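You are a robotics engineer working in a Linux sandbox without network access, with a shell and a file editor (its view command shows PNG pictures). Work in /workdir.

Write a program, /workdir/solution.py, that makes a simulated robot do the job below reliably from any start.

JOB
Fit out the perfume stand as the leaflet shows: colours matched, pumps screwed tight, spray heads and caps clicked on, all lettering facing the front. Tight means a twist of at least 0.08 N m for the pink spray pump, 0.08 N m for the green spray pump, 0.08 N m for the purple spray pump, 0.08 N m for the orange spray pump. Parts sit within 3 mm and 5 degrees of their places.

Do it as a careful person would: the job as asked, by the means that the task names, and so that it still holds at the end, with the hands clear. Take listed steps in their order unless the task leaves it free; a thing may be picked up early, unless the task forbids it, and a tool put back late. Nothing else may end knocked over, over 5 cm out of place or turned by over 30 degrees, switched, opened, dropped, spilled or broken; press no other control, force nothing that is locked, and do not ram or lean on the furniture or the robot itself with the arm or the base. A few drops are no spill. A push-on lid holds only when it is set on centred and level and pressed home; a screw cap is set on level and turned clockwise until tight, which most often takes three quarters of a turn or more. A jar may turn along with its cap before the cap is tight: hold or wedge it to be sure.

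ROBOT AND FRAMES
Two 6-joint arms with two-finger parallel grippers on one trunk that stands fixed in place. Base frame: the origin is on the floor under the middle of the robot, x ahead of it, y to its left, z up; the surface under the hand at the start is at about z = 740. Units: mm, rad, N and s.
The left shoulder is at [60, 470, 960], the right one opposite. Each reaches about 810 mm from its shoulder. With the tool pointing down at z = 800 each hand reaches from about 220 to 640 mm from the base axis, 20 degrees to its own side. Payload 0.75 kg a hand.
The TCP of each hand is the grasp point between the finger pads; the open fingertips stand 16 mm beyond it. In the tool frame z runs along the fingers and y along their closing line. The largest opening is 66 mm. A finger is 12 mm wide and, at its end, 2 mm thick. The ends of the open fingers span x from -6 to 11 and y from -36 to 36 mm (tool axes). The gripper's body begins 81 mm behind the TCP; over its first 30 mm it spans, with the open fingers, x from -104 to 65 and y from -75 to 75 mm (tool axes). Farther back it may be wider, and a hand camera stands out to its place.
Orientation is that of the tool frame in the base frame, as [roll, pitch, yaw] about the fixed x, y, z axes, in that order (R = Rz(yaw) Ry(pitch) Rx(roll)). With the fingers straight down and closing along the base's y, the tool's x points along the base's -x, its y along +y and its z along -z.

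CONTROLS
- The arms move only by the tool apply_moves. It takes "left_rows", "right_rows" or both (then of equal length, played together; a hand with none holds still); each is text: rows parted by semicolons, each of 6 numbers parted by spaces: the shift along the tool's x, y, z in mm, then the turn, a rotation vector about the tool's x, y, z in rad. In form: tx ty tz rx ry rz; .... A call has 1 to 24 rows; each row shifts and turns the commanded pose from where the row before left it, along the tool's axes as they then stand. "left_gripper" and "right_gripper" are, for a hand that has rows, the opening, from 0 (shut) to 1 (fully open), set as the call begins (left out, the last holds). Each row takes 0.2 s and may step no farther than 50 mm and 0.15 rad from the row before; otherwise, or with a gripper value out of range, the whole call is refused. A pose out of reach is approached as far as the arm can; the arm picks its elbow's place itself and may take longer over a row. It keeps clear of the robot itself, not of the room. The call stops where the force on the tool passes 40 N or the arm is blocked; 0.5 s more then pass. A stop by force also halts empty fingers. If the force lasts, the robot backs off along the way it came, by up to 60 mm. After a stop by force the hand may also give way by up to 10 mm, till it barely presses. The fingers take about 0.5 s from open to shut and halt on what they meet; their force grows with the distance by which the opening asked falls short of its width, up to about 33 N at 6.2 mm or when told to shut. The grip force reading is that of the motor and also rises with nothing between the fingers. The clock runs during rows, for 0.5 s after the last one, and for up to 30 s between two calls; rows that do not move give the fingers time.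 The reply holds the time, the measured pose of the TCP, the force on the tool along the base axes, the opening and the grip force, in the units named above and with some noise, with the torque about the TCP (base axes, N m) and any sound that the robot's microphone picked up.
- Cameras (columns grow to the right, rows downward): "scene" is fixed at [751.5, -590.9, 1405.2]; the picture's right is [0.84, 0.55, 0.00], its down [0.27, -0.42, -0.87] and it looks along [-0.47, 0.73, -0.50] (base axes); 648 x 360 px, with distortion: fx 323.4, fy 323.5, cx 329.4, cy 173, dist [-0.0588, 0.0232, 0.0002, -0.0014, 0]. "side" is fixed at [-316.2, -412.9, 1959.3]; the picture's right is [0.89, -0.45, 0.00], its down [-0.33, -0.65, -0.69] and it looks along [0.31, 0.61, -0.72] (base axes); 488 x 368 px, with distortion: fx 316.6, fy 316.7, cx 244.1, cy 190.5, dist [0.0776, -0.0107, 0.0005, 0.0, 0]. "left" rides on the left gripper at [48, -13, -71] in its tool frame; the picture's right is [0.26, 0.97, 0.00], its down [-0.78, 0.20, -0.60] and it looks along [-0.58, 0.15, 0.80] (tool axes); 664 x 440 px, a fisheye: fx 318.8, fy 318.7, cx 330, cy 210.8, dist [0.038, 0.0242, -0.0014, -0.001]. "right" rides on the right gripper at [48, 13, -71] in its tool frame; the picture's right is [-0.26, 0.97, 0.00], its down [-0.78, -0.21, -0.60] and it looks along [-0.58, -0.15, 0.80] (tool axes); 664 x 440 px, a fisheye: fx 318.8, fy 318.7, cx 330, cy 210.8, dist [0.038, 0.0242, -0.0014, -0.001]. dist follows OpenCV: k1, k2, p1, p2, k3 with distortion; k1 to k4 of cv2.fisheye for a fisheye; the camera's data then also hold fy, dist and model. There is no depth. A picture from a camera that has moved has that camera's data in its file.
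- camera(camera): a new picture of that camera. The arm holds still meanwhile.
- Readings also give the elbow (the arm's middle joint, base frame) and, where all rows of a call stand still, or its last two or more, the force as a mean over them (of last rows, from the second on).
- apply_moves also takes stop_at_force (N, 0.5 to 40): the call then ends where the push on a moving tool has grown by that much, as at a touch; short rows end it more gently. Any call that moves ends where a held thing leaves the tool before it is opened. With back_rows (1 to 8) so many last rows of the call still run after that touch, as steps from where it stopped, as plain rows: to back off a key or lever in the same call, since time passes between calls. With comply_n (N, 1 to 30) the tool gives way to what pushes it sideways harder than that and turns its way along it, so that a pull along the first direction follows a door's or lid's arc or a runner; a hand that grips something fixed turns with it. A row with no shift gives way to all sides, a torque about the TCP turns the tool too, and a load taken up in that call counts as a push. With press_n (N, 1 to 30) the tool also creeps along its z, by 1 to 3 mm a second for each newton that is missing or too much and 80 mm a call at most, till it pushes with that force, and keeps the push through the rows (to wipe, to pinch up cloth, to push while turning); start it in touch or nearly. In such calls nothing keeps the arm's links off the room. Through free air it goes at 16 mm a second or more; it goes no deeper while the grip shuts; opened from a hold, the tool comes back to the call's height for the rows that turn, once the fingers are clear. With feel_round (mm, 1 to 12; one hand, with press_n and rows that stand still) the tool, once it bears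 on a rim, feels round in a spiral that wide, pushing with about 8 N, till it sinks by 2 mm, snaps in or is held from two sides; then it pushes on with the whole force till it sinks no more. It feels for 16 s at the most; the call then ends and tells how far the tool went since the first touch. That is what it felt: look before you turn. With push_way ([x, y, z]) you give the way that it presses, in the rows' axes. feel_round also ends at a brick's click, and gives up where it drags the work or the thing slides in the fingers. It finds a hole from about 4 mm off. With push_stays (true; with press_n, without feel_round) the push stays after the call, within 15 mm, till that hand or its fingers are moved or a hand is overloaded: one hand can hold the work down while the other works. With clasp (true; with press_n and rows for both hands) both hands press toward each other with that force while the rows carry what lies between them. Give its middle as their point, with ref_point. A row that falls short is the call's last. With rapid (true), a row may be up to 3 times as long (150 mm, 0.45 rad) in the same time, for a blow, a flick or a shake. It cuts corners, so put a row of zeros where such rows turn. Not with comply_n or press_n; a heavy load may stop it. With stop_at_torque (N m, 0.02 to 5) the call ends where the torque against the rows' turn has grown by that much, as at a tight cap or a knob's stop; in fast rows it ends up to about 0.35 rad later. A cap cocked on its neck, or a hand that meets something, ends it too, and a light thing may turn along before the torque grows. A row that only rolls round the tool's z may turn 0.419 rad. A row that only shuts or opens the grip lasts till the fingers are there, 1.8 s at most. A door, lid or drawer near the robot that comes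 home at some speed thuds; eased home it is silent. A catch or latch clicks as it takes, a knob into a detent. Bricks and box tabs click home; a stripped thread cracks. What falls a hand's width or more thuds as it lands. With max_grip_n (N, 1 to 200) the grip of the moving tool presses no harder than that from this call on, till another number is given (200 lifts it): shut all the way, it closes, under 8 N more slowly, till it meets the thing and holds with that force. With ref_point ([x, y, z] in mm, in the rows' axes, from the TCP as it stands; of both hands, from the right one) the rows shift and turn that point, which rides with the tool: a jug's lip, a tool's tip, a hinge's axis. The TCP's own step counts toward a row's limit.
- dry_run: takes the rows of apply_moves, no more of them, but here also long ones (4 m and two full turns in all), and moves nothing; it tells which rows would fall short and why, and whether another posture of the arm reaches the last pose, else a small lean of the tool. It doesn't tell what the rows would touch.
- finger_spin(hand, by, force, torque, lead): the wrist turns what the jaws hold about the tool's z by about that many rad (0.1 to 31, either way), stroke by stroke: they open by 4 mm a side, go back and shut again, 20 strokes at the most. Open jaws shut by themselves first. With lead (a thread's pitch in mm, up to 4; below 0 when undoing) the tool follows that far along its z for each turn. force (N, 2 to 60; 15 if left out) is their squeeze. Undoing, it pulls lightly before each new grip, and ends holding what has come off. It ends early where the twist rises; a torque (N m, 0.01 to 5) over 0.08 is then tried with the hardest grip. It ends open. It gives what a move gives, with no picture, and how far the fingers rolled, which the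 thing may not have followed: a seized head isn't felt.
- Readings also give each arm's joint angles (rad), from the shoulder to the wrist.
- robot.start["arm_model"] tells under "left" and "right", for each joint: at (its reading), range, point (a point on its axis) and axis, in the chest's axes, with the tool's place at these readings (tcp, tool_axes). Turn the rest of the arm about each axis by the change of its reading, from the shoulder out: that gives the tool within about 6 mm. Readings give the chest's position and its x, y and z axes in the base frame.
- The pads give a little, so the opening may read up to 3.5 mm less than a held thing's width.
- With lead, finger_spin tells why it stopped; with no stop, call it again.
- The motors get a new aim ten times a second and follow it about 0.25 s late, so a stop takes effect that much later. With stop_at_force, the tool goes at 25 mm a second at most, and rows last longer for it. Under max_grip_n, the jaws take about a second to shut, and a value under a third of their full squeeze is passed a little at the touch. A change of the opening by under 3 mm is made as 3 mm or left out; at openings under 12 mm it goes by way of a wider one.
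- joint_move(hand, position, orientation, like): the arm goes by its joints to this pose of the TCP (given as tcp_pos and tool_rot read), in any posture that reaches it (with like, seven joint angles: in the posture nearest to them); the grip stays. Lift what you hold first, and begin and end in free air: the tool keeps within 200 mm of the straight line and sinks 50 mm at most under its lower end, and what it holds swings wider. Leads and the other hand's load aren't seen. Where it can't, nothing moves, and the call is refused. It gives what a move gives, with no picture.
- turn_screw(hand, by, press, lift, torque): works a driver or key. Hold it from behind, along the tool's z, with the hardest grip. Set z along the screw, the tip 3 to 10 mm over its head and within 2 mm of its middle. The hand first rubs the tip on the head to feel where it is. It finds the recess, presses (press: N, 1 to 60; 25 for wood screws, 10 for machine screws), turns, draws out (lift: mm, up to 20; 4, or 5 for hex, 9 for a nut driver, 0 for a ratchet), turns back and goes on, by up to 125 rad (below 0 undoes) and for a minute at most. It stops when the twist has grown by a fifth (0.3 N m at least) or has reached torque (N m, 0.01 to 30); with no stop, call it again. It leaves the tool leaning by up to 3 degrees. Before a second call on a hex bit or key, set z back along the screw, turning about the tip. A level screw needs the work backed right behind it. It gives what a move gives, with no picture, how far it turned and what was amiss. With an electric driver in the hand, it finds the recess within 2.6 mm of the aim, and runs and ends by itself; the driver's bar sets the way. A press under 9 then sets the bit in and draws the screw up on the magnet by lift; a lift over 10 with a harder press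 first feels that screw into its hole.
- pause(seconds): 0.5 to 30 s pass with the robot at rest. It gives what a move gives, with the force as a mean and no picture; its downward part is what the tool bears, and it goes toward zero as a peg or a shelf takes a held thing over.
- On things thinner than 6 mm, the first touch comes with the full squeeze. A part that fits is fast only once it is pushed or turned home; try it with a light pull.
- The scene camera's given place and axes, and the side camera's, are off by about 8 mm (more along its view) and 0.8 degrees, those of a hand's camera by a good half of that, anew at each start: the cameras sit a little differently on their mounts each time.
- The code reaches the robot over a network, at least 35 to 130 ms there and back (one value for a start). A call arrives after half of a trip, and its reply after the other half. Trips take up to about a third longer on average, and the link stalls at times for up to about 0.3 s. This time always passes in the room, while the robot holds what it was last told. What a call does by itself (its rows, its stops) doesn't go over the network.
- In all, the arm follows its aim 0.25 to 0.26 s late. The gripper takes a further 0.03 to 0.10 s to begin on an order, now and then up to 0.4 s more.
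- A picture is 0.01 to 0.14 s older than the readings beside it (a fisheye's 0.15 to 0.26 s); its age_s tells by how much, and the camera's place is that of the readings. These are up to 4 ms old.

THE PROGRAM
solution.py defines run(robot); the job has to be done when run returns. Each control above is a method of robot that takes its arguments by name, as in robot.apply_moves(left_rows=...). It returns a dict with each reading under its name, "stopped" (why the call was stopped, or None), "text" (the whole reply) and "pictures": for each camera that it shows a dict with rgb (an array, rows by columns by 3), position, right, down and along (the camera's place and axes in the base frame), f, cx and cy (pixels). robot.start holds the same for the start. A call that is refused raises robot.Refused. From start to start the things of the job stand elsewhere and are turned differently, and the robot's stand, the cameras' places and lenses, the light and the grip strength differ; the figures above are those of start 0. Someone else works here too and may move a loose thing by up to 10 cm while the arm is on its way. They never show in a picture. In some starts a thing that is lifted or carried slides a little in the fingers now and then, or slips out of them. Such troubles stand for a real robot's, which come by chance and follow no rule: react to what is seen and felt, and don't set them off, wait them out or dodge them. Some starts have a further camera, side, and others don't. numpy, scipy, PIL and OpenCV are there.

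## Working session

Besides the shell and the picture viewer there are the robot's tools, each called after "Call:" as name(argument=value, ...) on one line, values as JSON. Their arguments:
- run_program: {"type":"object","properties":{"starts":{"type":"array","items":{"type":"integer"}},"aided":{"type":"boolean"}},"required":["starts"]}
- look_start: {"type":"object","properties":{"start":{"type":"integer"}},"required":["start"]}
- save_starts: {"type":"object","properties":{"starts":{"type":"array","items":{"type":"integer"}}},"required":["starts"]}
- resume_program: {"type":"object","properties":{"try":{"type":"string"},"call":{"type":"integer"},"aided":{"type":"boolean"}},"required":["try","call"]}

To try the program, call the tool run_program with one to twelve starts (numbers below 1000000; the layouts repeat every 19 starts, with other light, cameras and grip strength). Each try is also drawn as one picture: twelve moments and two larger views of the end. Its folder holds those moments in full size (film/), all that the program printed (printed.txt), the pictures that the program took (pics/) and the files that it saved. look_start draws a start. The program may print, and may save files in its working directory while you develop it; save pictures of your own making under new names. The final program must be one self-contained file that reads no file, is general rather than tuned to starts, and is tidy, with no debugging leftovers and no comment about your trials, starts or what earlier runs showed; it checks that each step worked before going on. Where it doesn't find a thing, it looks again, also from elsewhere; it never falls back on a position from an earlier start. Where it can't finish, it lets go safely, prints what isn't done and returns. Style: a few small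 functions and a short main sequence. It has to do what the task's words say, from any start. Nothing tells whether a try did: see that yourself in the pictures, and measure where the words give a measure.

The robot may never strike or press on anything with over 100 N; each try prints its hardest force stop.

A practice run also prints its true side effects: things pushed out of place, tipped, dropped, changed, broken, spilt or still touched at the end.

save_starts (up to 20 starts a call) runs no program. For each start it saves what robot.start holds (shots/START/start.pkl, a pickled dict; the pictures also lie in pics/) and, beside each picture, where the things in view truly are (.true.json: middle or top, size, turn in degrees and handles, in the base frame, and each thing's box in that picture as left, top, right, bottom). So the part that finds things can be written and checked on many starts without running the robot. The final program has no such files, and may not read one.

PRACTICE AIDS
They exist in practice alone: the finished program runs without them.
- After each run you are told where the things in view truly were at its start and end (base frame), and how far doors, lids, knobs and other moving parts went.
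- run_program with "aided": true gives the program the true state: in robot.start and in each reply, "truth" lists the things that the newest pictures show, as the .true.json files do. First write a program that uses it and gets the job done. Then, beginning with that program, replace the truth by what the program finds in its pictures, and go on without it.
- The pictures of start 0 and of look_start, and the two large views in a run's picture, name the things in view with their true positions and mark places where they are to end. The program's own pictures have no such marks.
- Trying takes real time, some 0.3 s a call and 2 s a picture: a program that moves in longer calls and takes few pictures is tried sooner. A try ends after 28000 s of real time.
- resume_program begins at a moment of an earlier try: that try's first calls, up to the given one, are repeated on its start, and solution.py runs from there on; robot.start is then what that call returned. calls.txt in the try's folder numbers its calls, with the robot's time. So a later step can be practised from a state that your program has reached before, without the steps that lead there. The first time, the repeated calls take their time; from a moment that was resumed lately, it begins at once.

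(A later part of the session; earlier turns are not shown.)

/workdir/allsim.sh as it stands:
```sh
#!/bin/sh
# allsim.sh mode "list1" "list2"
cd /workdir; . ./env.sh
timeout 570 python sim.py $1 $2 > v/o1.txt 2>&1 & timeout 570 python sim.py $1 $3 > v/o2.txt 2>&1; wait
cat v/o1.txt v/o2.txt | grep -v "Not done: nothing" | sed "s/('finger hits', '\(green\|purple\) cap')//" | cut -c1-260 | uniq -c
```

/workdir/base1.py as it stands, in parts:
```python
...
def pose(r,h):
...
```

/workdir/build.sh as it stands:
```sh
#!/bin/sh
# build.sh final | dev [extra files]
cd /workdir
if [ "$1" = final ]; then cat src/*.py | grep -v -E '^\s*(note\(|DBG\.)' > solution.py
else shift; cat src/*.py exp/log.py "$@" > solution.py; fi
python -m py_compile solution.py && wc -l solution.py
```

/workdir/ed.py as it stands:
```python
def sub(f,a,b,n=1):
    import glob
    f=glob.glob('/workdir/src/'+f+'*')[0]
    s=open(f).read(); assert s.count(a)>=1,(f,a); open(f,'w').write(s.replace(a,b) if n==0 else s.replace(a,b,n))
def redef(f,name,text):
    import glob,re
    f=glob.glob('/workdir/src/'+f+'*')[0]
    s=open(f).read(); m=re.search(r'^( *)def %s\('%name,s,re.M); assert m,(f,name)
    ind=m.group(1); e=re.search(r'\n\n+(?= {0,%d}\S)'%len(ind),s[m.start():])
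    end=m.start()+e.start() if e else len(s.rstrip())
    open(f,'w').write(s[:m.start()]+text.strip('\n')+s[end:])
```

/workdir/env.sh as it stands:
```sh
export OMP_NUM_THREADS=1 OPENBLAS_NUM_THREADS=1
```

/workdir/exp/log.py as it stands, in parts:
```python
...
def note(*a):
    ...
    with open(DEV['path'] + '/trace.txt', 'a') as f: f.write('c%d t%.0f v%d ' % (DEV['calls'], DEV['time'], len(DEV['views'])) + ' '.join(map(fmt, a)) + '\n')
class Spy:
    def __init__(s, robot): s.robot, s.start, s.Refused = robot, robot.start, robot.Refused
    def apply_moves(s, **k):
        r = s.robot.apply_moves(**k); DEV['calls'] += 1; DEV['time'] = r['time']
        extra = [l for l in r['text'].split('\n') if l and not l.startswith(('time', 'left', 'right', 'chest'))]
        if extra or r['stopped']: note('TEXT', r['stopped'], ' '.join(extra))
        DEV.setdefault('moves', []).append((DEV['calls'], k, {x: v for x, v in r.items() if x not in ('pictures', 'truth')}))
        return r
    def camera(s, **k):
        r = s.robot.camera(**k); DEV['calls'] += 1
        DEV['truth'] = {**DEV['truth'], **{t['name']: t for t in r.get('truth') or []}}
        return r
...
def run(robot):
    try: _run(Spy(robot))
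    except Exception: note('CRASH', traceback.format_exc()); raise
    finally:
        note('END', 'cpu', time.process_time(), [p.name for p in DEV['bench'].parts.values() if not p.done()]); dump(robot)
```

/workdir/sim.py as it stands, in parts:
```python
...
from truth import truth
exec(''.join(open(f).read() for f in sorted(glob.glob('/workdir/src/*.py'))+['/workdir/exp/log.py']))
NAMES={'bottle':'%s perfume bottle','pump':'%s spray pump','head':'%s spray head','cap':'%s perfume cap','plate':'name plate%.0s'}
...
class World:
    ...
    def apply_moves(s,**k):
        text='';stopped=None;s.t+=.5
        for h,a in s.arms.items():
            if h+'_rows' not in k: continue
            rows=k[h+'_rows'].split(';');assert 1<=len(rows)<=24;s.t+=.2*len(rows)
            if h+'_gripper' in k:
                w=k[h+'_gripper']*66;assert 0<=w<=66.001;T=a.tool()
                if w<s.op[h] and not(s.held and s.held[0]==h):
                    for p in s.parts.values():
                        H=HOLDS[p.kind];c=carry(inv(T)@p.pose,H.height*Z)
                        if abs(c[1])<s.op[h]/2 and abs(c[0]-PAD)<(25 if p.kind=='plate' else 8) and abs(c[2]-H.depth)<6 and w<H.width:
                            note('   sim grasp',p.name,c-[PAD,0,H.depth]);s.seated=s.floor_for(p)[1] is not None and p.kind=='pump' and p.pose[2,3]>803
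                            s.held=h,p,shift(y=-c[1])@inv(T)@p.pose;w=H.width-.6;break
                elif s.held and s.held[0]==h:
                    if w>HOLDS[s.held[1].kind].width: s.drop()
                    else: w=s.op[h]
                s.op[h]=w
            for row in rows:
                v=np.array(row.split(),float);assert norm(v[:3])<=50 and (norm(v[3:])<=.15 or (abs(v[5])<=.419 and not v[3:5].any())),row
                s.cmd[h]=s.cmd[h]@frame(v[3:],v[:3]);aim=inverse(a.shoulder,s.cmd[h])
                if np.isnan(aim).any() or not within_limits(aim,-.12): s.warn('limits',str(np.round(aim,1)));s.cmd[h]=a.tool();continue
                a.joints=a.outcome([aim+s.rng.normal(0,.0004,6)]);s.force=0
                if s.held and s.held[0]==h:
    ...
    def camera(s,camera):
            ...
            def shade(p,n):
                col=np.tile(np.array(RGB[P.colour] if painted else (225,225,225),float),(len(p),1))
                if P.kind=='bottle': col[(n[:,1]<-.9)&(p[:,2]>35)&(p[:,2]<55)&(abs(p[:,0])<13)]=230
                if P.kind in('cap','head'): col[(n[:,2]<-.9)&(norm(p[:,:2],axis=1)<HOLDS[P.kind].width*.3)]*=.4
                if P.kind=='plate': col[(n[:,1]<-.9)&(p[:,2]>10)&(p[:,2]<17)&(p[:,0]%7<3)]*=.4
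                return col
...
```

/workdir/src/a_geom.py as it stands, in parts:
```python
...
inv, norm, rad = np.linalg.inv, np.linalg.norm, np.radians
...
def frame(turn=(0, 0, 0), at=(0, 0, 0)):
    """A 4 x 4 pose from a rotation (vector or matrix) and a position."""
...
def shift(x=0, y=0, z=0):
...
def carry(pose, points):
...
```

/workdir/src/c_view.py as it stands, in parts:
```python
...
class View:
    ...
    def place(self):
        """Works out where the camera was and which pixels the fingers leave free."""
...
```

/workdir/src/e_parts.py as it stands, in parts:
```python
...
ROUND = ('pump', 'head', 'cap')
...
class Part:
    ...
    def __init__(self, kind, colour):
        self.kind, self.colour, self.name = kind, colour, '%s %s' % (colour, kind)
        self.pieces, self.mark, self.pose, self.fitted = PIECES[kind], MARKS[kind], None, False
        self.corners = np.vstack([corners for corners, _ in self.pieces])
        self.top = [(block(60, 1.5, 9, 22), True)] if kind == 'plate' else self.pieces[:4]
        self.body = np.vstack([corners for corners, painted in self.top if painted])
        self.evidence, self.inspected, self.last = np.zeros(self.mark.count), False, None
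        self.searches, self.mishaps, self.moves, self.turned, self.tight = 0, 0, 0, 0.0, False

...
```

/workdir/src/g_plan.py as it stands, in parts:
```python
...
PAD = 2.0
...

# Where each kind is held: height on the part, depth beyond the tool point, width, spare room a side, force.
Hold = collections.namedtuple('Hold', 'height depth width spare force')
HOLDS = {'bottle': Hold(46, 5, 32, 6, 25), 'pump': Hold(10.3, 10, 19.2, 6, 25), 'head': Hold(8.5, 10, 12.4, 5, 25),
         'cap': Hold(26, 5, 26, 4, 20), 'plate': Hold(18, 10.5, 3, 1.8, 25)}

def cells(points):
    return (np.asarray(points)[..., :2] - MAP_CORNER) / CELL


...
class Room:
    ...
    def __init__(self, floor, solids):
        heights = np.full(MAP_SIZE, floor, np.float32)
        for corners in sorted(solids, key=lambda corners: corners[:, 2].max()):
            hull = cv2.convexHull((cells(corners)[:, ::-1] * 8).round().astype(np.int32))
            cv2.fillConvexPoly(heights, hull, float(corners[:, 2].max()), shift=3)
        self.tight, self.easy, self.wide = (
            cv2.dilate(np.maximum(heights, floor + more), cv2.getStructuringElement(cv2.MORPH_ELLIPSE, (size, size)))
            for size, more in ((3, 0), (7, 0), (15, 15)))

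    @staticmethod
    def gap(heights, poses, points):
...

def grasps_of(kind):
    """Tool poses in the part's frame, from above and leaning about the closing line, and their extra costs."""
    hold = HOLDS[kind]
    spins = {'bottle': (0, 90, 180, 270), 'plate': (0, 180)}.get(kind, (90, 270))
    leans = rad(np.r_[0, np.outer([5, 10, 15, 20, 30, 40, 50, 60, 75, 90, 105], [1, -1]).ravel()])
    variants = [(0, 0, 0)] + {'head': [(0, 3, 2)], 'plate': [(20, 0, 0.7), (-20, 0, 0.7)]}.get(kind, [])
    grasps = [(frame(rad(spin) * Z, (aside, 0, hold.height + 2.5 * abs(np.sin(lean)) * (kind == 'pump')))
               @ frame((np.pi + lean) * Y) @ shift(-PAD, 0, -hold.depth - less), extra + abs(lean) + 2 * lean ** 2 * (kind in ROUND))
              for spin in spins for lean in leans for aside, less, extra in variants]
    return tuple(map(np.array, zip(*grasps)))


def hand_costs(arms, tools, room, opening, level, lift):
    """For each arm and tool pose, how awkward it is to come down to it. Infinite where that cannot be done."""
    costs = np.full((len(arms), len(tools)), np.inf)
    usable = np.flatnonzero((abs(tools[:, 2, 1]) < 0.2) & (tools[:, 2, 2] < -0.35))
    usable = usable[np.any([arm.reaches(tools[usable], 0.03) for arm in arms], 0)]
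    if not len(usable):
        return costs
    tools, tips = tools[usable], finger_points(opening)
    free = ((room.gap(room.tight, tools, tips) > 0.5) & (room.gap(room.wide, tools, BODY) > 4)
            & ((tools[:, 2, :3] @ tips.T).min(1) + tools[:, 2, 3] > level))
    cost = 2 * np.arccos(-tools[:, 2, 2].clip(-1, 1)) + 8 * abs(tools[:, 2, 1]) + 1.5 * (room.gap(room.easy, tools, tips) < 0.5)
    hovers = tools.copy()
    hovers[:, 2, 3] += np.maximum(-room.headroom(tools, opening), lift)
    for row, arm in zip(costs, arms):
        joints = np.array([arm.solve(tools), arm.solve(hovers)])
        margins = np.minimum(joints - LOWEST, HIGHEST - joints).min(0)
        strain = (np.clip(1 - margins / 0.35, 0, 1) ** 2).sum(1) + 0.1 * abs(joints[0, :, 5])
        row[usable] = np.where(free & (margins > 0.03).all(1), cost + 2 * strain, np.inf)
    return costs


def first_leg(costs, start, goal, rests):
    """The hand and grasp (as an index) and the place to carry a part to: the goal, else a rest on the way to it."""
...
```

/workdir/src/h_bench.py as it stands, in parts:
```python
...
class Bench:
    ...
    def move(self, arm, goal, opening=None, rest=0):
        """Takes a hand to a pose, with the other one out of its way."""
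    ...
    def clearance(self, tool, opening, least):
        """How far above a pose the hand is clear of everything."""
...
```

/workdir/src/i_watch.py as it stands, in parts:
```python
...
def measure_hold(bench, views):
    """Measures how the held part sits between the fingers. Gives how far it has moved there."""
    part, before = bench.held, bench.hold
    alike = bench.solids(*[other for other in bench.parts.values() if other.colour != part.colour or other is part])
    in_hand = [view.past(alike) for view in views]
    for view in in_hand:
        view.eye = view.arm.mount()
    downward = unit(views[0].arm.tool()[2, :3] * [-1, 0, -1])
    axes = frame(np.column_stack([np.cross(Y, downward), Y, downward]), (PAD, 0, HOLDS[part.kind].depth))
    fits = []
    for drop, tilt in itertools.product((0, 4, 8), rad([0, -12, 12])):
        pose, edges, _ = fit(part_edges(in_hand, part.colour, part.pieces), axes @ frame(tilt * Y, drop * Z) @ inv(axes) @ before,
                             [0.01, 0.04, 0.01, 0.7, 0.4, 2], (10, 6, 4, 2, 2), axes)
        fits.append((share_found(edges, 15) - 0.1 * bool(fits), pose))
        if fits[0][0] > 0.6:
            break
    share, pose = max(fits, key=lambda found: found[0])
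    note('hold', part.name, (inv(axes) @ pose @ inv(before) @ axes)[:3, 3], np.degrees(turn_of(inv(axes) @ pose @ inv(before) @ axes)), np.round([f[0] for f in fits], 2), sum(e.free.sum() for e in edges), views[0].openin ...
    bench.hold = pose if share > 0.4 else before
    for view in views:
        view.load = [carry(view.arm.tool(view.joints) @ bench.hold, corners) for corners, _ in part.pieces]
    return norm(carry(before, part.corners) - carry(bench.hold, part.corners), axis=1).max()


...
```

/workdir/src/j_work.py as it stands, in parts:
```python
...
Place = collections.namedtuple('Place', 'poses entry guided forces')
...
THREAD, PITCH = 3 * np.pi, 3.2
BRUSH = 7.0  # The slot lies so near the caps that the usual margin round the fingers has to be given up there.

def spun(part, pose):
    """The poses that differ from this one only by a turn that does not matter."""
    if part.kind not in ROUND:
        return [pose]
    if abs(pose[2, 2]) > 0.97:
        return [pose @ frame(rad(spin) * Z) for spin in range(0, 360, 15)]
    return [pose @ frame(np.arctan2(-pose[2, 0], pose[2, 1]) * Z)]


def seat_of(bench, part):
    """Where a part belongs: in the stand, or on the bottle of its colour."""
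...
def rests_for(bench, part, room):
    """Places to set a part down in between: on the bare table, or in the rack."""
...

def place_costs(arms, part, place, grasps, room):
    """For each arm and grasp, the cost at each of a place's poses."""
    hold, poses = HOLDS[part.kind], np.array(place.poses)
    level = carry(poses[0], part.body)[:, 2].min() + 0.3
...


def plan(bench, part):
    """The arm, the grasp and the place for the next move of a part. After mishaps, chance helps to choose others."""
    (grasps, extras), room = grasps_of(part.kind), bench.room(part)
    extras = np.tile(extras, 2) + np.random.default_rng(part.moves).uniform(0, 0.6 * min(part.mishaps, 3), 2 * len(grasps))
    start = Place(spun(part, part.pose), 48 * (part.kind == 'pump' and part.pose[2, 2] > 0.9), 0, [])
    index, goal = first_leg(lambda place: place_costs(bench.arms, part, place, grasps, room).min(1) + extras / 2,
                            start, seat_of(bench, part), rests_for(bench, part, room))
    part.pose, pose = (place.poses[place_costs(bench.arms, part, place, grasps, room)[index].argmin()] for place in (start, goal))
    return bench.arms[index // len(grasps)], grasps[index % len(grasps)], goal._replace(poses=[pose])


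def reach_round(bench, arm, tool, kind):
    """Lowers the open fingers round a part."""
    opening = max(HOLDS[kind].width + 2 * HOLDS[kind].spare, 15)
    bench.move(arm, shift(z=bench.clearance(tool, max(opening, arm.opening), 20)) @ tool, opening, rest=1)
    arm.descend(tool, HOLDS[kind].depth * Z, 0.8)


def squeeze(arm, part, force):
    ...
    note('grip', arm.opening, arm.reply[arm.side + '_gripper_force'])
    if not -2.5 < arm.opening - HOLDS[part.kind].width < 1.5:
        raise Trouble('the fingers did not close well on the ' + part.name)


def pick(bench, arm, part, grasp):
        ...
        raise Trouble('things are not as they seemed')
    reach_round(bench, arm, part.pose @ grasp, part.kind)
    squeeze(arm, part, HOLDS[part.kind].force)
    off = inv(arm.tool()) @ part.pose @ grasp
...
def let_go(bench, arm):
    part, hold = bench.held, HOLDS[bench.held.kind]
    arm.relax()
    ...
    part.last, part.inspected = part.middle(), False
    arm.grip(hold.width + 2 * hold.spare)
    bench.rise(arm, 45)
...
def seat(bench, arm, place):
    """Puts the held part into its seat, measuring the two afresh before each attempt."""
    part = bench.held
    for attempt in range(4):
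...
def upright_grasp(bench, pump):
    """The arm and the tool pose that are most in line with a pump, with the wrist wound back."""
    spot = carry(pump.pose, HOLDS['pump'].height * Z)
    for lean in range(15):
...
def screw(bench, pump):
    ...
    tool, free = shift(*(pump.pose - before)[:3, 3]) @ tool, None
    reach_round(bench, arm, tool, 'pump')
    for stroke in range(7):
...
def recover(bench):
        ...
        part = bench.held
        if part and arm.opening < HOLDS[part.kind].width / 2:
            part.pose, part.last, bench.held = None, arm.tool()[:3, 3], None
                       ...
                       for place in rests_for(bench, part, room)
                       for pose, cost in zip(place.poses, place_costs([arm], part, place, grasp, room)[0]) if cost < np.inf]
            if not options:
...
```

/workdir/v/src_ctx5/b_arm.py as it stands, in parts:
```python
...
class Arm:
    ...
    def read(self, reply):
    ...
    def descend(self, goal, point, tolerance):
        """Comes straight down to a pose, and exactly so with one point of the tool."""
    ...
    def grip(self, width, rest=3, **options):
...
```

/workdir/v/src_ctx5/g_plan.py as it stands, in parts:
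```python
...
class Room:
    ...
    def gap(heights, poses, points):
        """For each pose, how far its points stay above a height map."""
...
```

View /workdir/v/a.png

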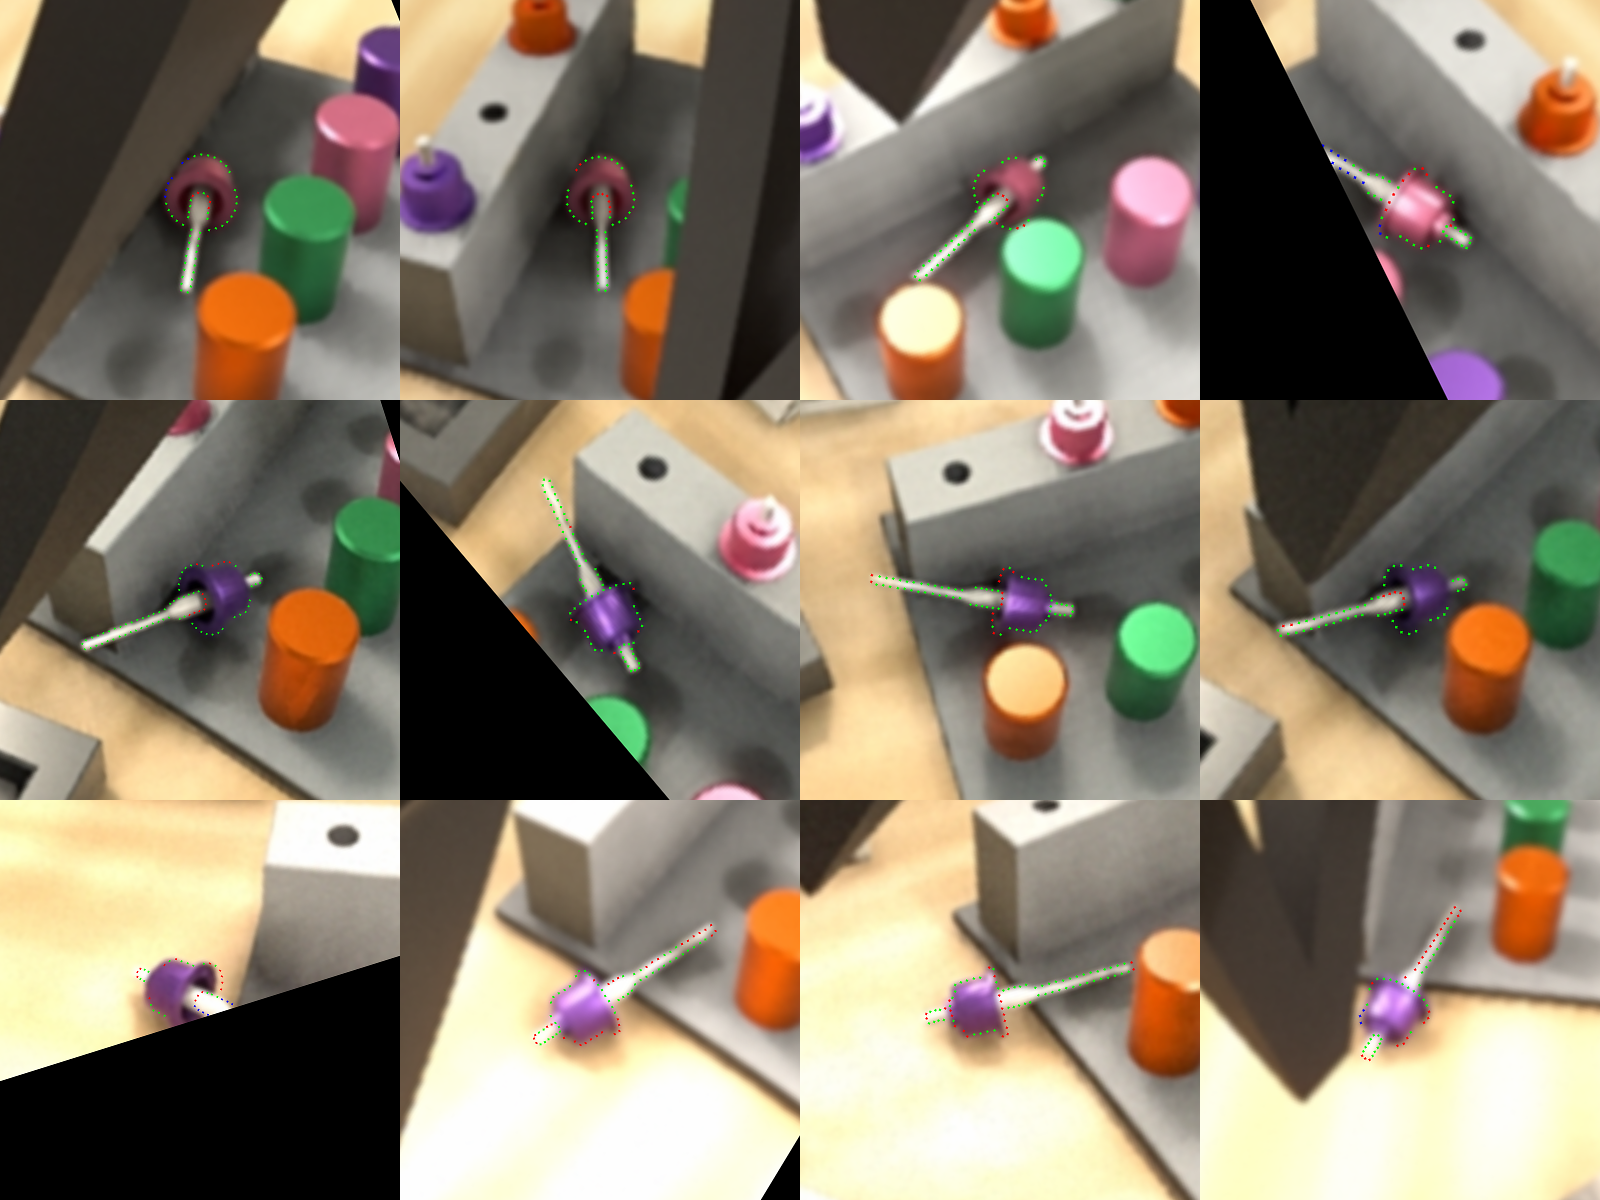

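```bash
cd /workdir && . ./env.sh && python - <<'EOF'
from ed import *
s=open('src/g_plan.py').read()
i=s.index('# Where each kind');j=s.index('def cells')
s=s[:i]+'''# Where a part is held: height on it, depth beyond the tool point, width, spare room a side, force, and extra cost.
Handle = collections.namedtuple('Handle', 'height depth width spare force cost')
HANDLES = {'bottle': [Handle(46, 5, 32, 6, 25, 0)],
           'pump': [Handle(10.3, 10, 19.2, 6, 25, 0)] + [Handle(height, 12, 3, 4, 15, 4) for height in (-20, -30, -40)],
           'head': [Handle(8.5, 10, 12.4, 5, 25, 0), Handle(8.5, 13, 12.4, 5, 25, 2)],
           'cap': [Handle(26, 5, 26, 4, 20, 0)],
           'plate': [Handle(18, 10.5, 3, 6, 25, 0)]}


'''+s[j:]
open('src/g_plan.py','w').write(s)
redef('g_','grasps_of','''
def grasps_of(kind, handle):
    """Tool poses in the part's frame, from above and leaning about the closing line, and their extra costs."""
    spins = rad({'bottle': (0, 90, 180, 270), 'plate': (0, 180)}.get(kind, (90, 270)))
    leans = rad(np.r_[0, np.outer([5, 10, 15, 20, 30, 40, 50, 60, 75, 90, 105], [1, -1]).ravel()])
    grasps = [(frame(spin * Z, (aside, 0, handle.height + 2.5 * abs(np.sin(lean)) * (kind == 'pump')))
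               @ frame((np.pi + lean) * Y) @ shift(-PAD, 0, -handle.depth),
               handle.cost + abs(aside) / 30 + abs(lean) + 2 * lean ** 2 * (kind in ROUND))
              for spin in spins for lean in leans for aside in ((0, 20, -20) if kind == 'plate' else [0])]
    return tuple(map(np.array, zip(*grasps)))
''')
sub('j_',"    return [pose @ frame(np.arctan2(-pose[2, 0], pose[2, 1]) * Z)]","    return [pose @ frame((np.arctan2(-pose[2, 0], pose[2, 1]) + roll) * Z) for roll in rad([0, -10, 10])]")
sub('j_',"BRUSH = 7.0","BRUSH = 11.0")
redef('j_','place_costs','''
def place_costs(arms, part, handle, grasps, place, room):
    """For each arm and grasp, the cost at each of a place's poses."""
    poses, opening = np.array(place.poses), handle.width + 2 * (handle.spare - BRUSH * (part.kind == 'plate'))
    level = carry(poses[0], part.body)[:, 2].min() + 0.3
    tools = (poses[None] @ grasps[:, None]).reshape(-1, 4, 4)
    return hand_costs(arms, tools, room, opening, level, max(place.entry + 25, 50)).reshape(len(arms), len(grasps), -1)
''')
redef('j_','plan','''
def plan(bench, part):
    """The arm, the grasp and the place for the next move of a part. After mishaps, chance helps to choose others."""
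    room, handles = bench.room(part), HANDLES[part.kind]
    grasps, extras = map(np.array, zip(*(grasps_of(part.kind, handle) for handle in handles)))
    extras = extras[:, None] + np.random.default_rng(part.moves).uniform(0, 0.6 * min(part.mishaps, 3), (2, extras.shape[1]))

    def costs(place):
        return np.array([place_costs(bench.arms, part, *way, place, room) for way in zip(handles, grasps)])

    start = Place(spun(part, part.pose), 48 * (part.kind == 'pump' and part.pose[2, 2] > 0.9), 0, [])
    index, goal = first_leg(lambda place: (costs(place).min(-1) + extras / 2).ravel(),
                            start, seat_of(bench, part), rests_for(bench, part, room))
    i, j, k = np.unravel_index(index, extras.shape)
    part.pose, pose = (place.poses[costs(place)[i, j, k].argmin()] for place in (start, goal))
    part.handle = handles[i]
    return bench.arms[j], grasps[i, k], goal._replace(poses=[pose])
''')
redef('j_','reach_round','''
def reach_round(bench, arm, tool, handle):
    """Lowers the open fingers round a part."""
    opening = handle.width + 2 * handle.spare
    bench.move(arm, shift(z=bench.clearance(tool, max(opening, arm.opening), 20)) @ tool, opening, rest=1)
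    arm.descend(tool, handle.depth * Z, 0.8)
''')
sub('j_',"arm.opening - HOLDS[part.kind].width <","arm.opening - part.handle.width <")
sub('j_',"grasp, part.kind)\n    squeeze(arm, part, HOLDS[part.kind].force)","grasp, part.handle)\n    squeeze(arm, part, part.handle.force)")
sub('j_',"part, hold = bench.held, HOLDS[bench.held.kind]","part = bench.held")
sub('j_',"arm.grip(hold.width + 2 * hold.spare)","arm.grip(part.handle.width + (3.6 if part.kind == 'plate' else 2 * part.handle.spare))")
sub('j_',"HOLDS['pump']","pump.handle",0)
sub('j_',"reach_round(bench, arm, tool, 'pump')","reach_round(bench, arm, tool, pump.handle)")
sub('j_',"HOLDS[part.kind].width / 2","part.handle.width / 2")
sub('j_',"place_costs([arm], part, place, grasp, room)[0])","place_costs([arm], part, part.handle, grasp, place, room)[0, 0])")
sub('i_',"HOLDS[part.kind].depth","part.handle.depth")
sub('e_',"self.evidence, self.inspected, self.last = np.zeros(self.mark.count), False, None","self.evidence, self.inspected, self.last, self.handle = np.zeros(self.mark.count), False, None, None")
s=open('sim.py').read()
s=s.replace("for p in s.parts.values():\n                        H=HOLDS[p.kind];c","for p,H in [(p,H) for p in s.parts.values() for H in HANDLES[p.kind]]:\n                        c").replace("s.held=h,p,shift(y=-c[1])","p.handle=H;s.held=h,p,shift(y=-c[1])").replace("HOLDS[s.held[1].kind].width","s.held[1].handle.width").replace("HOLDS[P.kind]","HANDLES[P.kind][0]")
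open('sim.py','w').write(s)
EOF
grep -n HOLDS src/*.py sim.py; ./allsim.sh q "9 10" "11 2"; grep -h -E "TRANSFER|plan" v/sim9/trace.txt v/sim11/trace.txt | cut -c1-110
```

```text
      1 9 calls 737 views 148 sim s 1005 cpu 56 BAD [] WARN {}
      1 10 calls 688 views 143 sim s 924 cpu 50 BAD [] WARN {}
      8 no hand can take it there
      1 Not done: purple pump, purple head, purple cap
      1 11 calls 569 views 113 sim s 789 cpu 59 BAD [('purple pump', array([-210.3,   32.3,  -47.2])), ('purple head', array([-273.7,  162.8,  -79.7])), ('purple cap', array([-332.2,  108.8,  -62.6]))] WARN set()
      1 2 calls 684 views 137 sim s 927 cpu 53 BAD [] WARN {}
c30 t50 v13 plan 3.50
c30 t50 v13 TRANSFER pink bottle left lean [20. 20.] True [497.79 139.14 750.  ]
c58 t82 v19 plan 1.00
c58 t82 v19 TRANSFER green bottle left lean [0. 0.] True [490.06  82.96 750.07]
c88 t119 v26 plan 18.00
c88 t119 v26 TRANSFER purple bottle left lean [15. 15.] False [290.45  25.2  755.9 ]
c112 t150 v30 plan 10.60
c112 t150 v30 TRANSFER purple bottle right lean [39.07 50.  ] False [265.   0. 740.]
c135 t184 v33 plan 2.00
c135 t184 v33 TRANSFER purple bottle left lean [14.74 15.  ] True [481.9   26.01 750.06]
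c166 t224 v40 plan 4.70
c166 t224 v40 TRANSFER orange bottle left lean [30. 30.] True [474.25 -30.26 750.12]
c194 t256 v46 plan 26.10
c194 t256 v46 TRANSFER pink pump right lean [5.  4.5] False [300.79  -7.29 752.46]
c218 t294 v49 plan 7.30
c218 t294 v49 TRANSFER pink pump left lean [40.71 60.01] True [498.46 138.28 812.95]
c270 t376 v58 plan 5.20
c270 t376 v58 TRANSFER green pump right lean [40.   40.04] True [489.88  82.9  812.83]
c322 t458 v67 plan 3.40
c322 t458 v67 TRANSFER purple pump right lean [30.   29.95] True [481.64  26.29 812.91]
c375 t537 v76 plan 1.30
c375 t537 v76 TRANSFER orange pump right lean [10.    9.99] True [473.85 -29.93 812.98]
c426 t608 v85 plan 4.10
c426 t608 v85 TRANSFER pink head right lean [0. 0.] False [265.   0. 740.]
c447 t633 v88 plan 0.00
c447 t633 v88 TRANSFER pink head left lean [0.09 0.02] True [497.8  138.37 827.66]
c479 t670 v96 plan 5.30
c479 t670 v96 TRANSFER green head left lean [30.   29.98] True [489.87  82.64 827.42]
c510 t713 v104 plan 3.40
c510 t713 v104 TRANSFER purple head right lean [20.   19.97] True [481.97  26.29 827.67]
c538 t752 v110 plan 1.20
c538 t752 v110 TRANSFER orange head right lean [10. 10.] True [474.29 -29.38 827.25]
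c565 t782 v116 plan 4.10
c565 t782 v116 TRANSFER pink cap right lean [0. 0.] False [265.   0. 740.]
c586 t806 v119 plan 0.10
c586 t806 v119 TRANSFER pink cap left lean [0.78 0.04] True [497.83 139.21 809.66]
c616 t844 v125 plan 5.80
c616 t844 v125 TRANSFER green cap right lean [40.   39.93] True [489.9   82.69 809.48]
c648 t895 v131 plan 3.70
c648 t895 v131 TRANSFER purple cap right lean [30.   29.88] True [481.78  26.14 809.87]
c679 t935 v137 plan 1.20
c679 t935 v137 TRANSFER orange cap right lean [10.    9.95] True [473.92 -30.21 809.82]
c708 t965 v143 plan 3.10
c708 t965 v143 TRANSFER gold plate left lean [10. 10.] True [446.25  60.09 761.  ]
c34 t61 v14 plan 3.20
c34 t61 v14 TRANSFER pink bottle left lean [20. 20.] True [459.02   6.08 750.  ]
c65 t101 v21 plan 0.40
c65 t101 v21 TRANSFER green bottle left lean [0. 0.] True [446.94  61.93 750.8 ]
c93 t135 v27 plan 11.80
c93 t135 v27 TRANSFER purple bottle left lean [30. 60.] False [470. 455. 740.]
c116 t162 v30 plan 0.20
c116 t162 v30 TRANSFER purple bottle left lean [0.24 0.  ] True [435.33 117.5  750.25]
c147 t198 v37 plan 0.40
c147 t198 v37 TRANSFER orange bottle left lean [0. 0.] True [423.57 173.45 750.15]
c176 t230 v43 plan 1.80
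c176 t230 v43 TRANSFER pink pump right lean [15.   14.94] True [459.1    5.83 812.43]
c228 t307 v52 plan 3.60
c228 t307 v52 TRANSFER green pump right lean [30.   30.03] True [447.    62.13 812.99]
c287 t394 v61 plan 7.90
c287 t394 v61 TRANSFER orange pump right lean [50.   50.03] True [423.5  173.59 813.01]
c357 t496 v70 plan 2.00
c357 t496 v70 TRANSFER pink head right lean [15.   14.98] True [459.4    6.05 827.55]
c385 t535 v76 plan 2.40
c385 t535 v76 TRANSFER green head left lean [15.   15.01] True [446.99  61.69 827.73]
c413 t569 v82 plan 4.80
c413 t569 v82 TRANSFER orange head left lean [30.   29.99] True [423.62 173.34 827.46]
c446 t619 v90 plan 1.90
c446 t619 v90 TRANSFER pink cap right lean [15.   14.92] True [459.1    6.01 809.47]
c476 t657 v96 plan 4.20
c476 t657 v96 TRANSFER green cap right lean [30.   29.97] True [446.98  61.81 810.01]
c508 t705 v102 plan 4.20
c508 t705 v102 TRANSFER orange cap left lean [30.   30.06] True [423.55 173.43 809.74]
c541 t752 v108 plan 1.50
c541 t752 v108 TRANSFER gold plate left lean [10. 10.] True [480.75  98.19 760.66]
```

```bash
cd /workdir && . ./env.sh && python - <<'EOF'
from ed import *
sub('g_',"for height in (-20, -30, -40)]","for height in (-20, -32, -43)]")
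sub('g_',"            for size, more in ((3, 0), (7, 0), (15, 15)))\n","            for size, more in ((3, 0), (7, 0), (15, 15)))\n        self.narrow = cv2.erode(heights, cv2.getStructuringElement(cv2.MORPH_ELLIPSE, (3, 3)))\n")
sub('g_',"free = ((room.gap(room.tight, tools, tips) > 0.5) &","free = ((room.gap(room.narrow, tools, tips) > 0.5) &")
sub('g_'," + 8 * abs(tools[:, 2, 1]) + 1.5 * (room.gap(room.easy, tools, tips) < 0.5)\n"," + 8 * abs(tools[:, 2, 1])\n    cost += 1.5 * (room.gap(room.easy, tools, tips) < 0.5) + 10 * (room.gap(room.tight, tools, tips) < 0.5)\n")
sub('g_',"60, 75, 90, 105], [1, -1])","60, 75, 90, 100, 110, 125], [1, -1])")
s=open('exp/log.py').read()
s=s.replace("DEV['time'] = r['time']\n","DEV['time'] = r['time']\n        if r['time'] > LIMIT: raise TimeUp\n").replace("class Spy:","LIMIT = 1e9\nclass TimeUp(BaseException): pass\nclass Spy:").replace("    except Exception: note","    except TimeUp: note('TIME UP')\n    except Exception: note")
open('exp/log.py','w').write(s)
EOF
./allsim.sh q "9 10" "11"; grep -h -E "TRANSFER|plan" v/sim11/trace.txt | grep -B1 "purple pump" | cut -c1-110
```

```text
      1 9 calls 737 views 148 sim s 1004 cpu 61 BAD [] WARN {}
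      1 10 calls 686 views 143 sim s 926 cpu 45 BAD [] WARN {}
      1 11 calls 694 views 139 sim s 975 cpu 53 BAD [] WARN {}
c281 t388 v61 plan 37.20
c281 t388 v61 TRANSFER purple pump right lean [9.85 0.5 ] False [313.42  -0.   752.46]
c304 t421 v64 plan 7.30
c304 t421 v64 TRANSFER purple pump left lean [40.81 59.95] True [435.25 117.57 812.94]
```

```bash
cd /workdir && echo "LIMIT = 420" > exp/lim.py && ./build.sh dev exp/lim.py
```

```text
1749 solution.py
```

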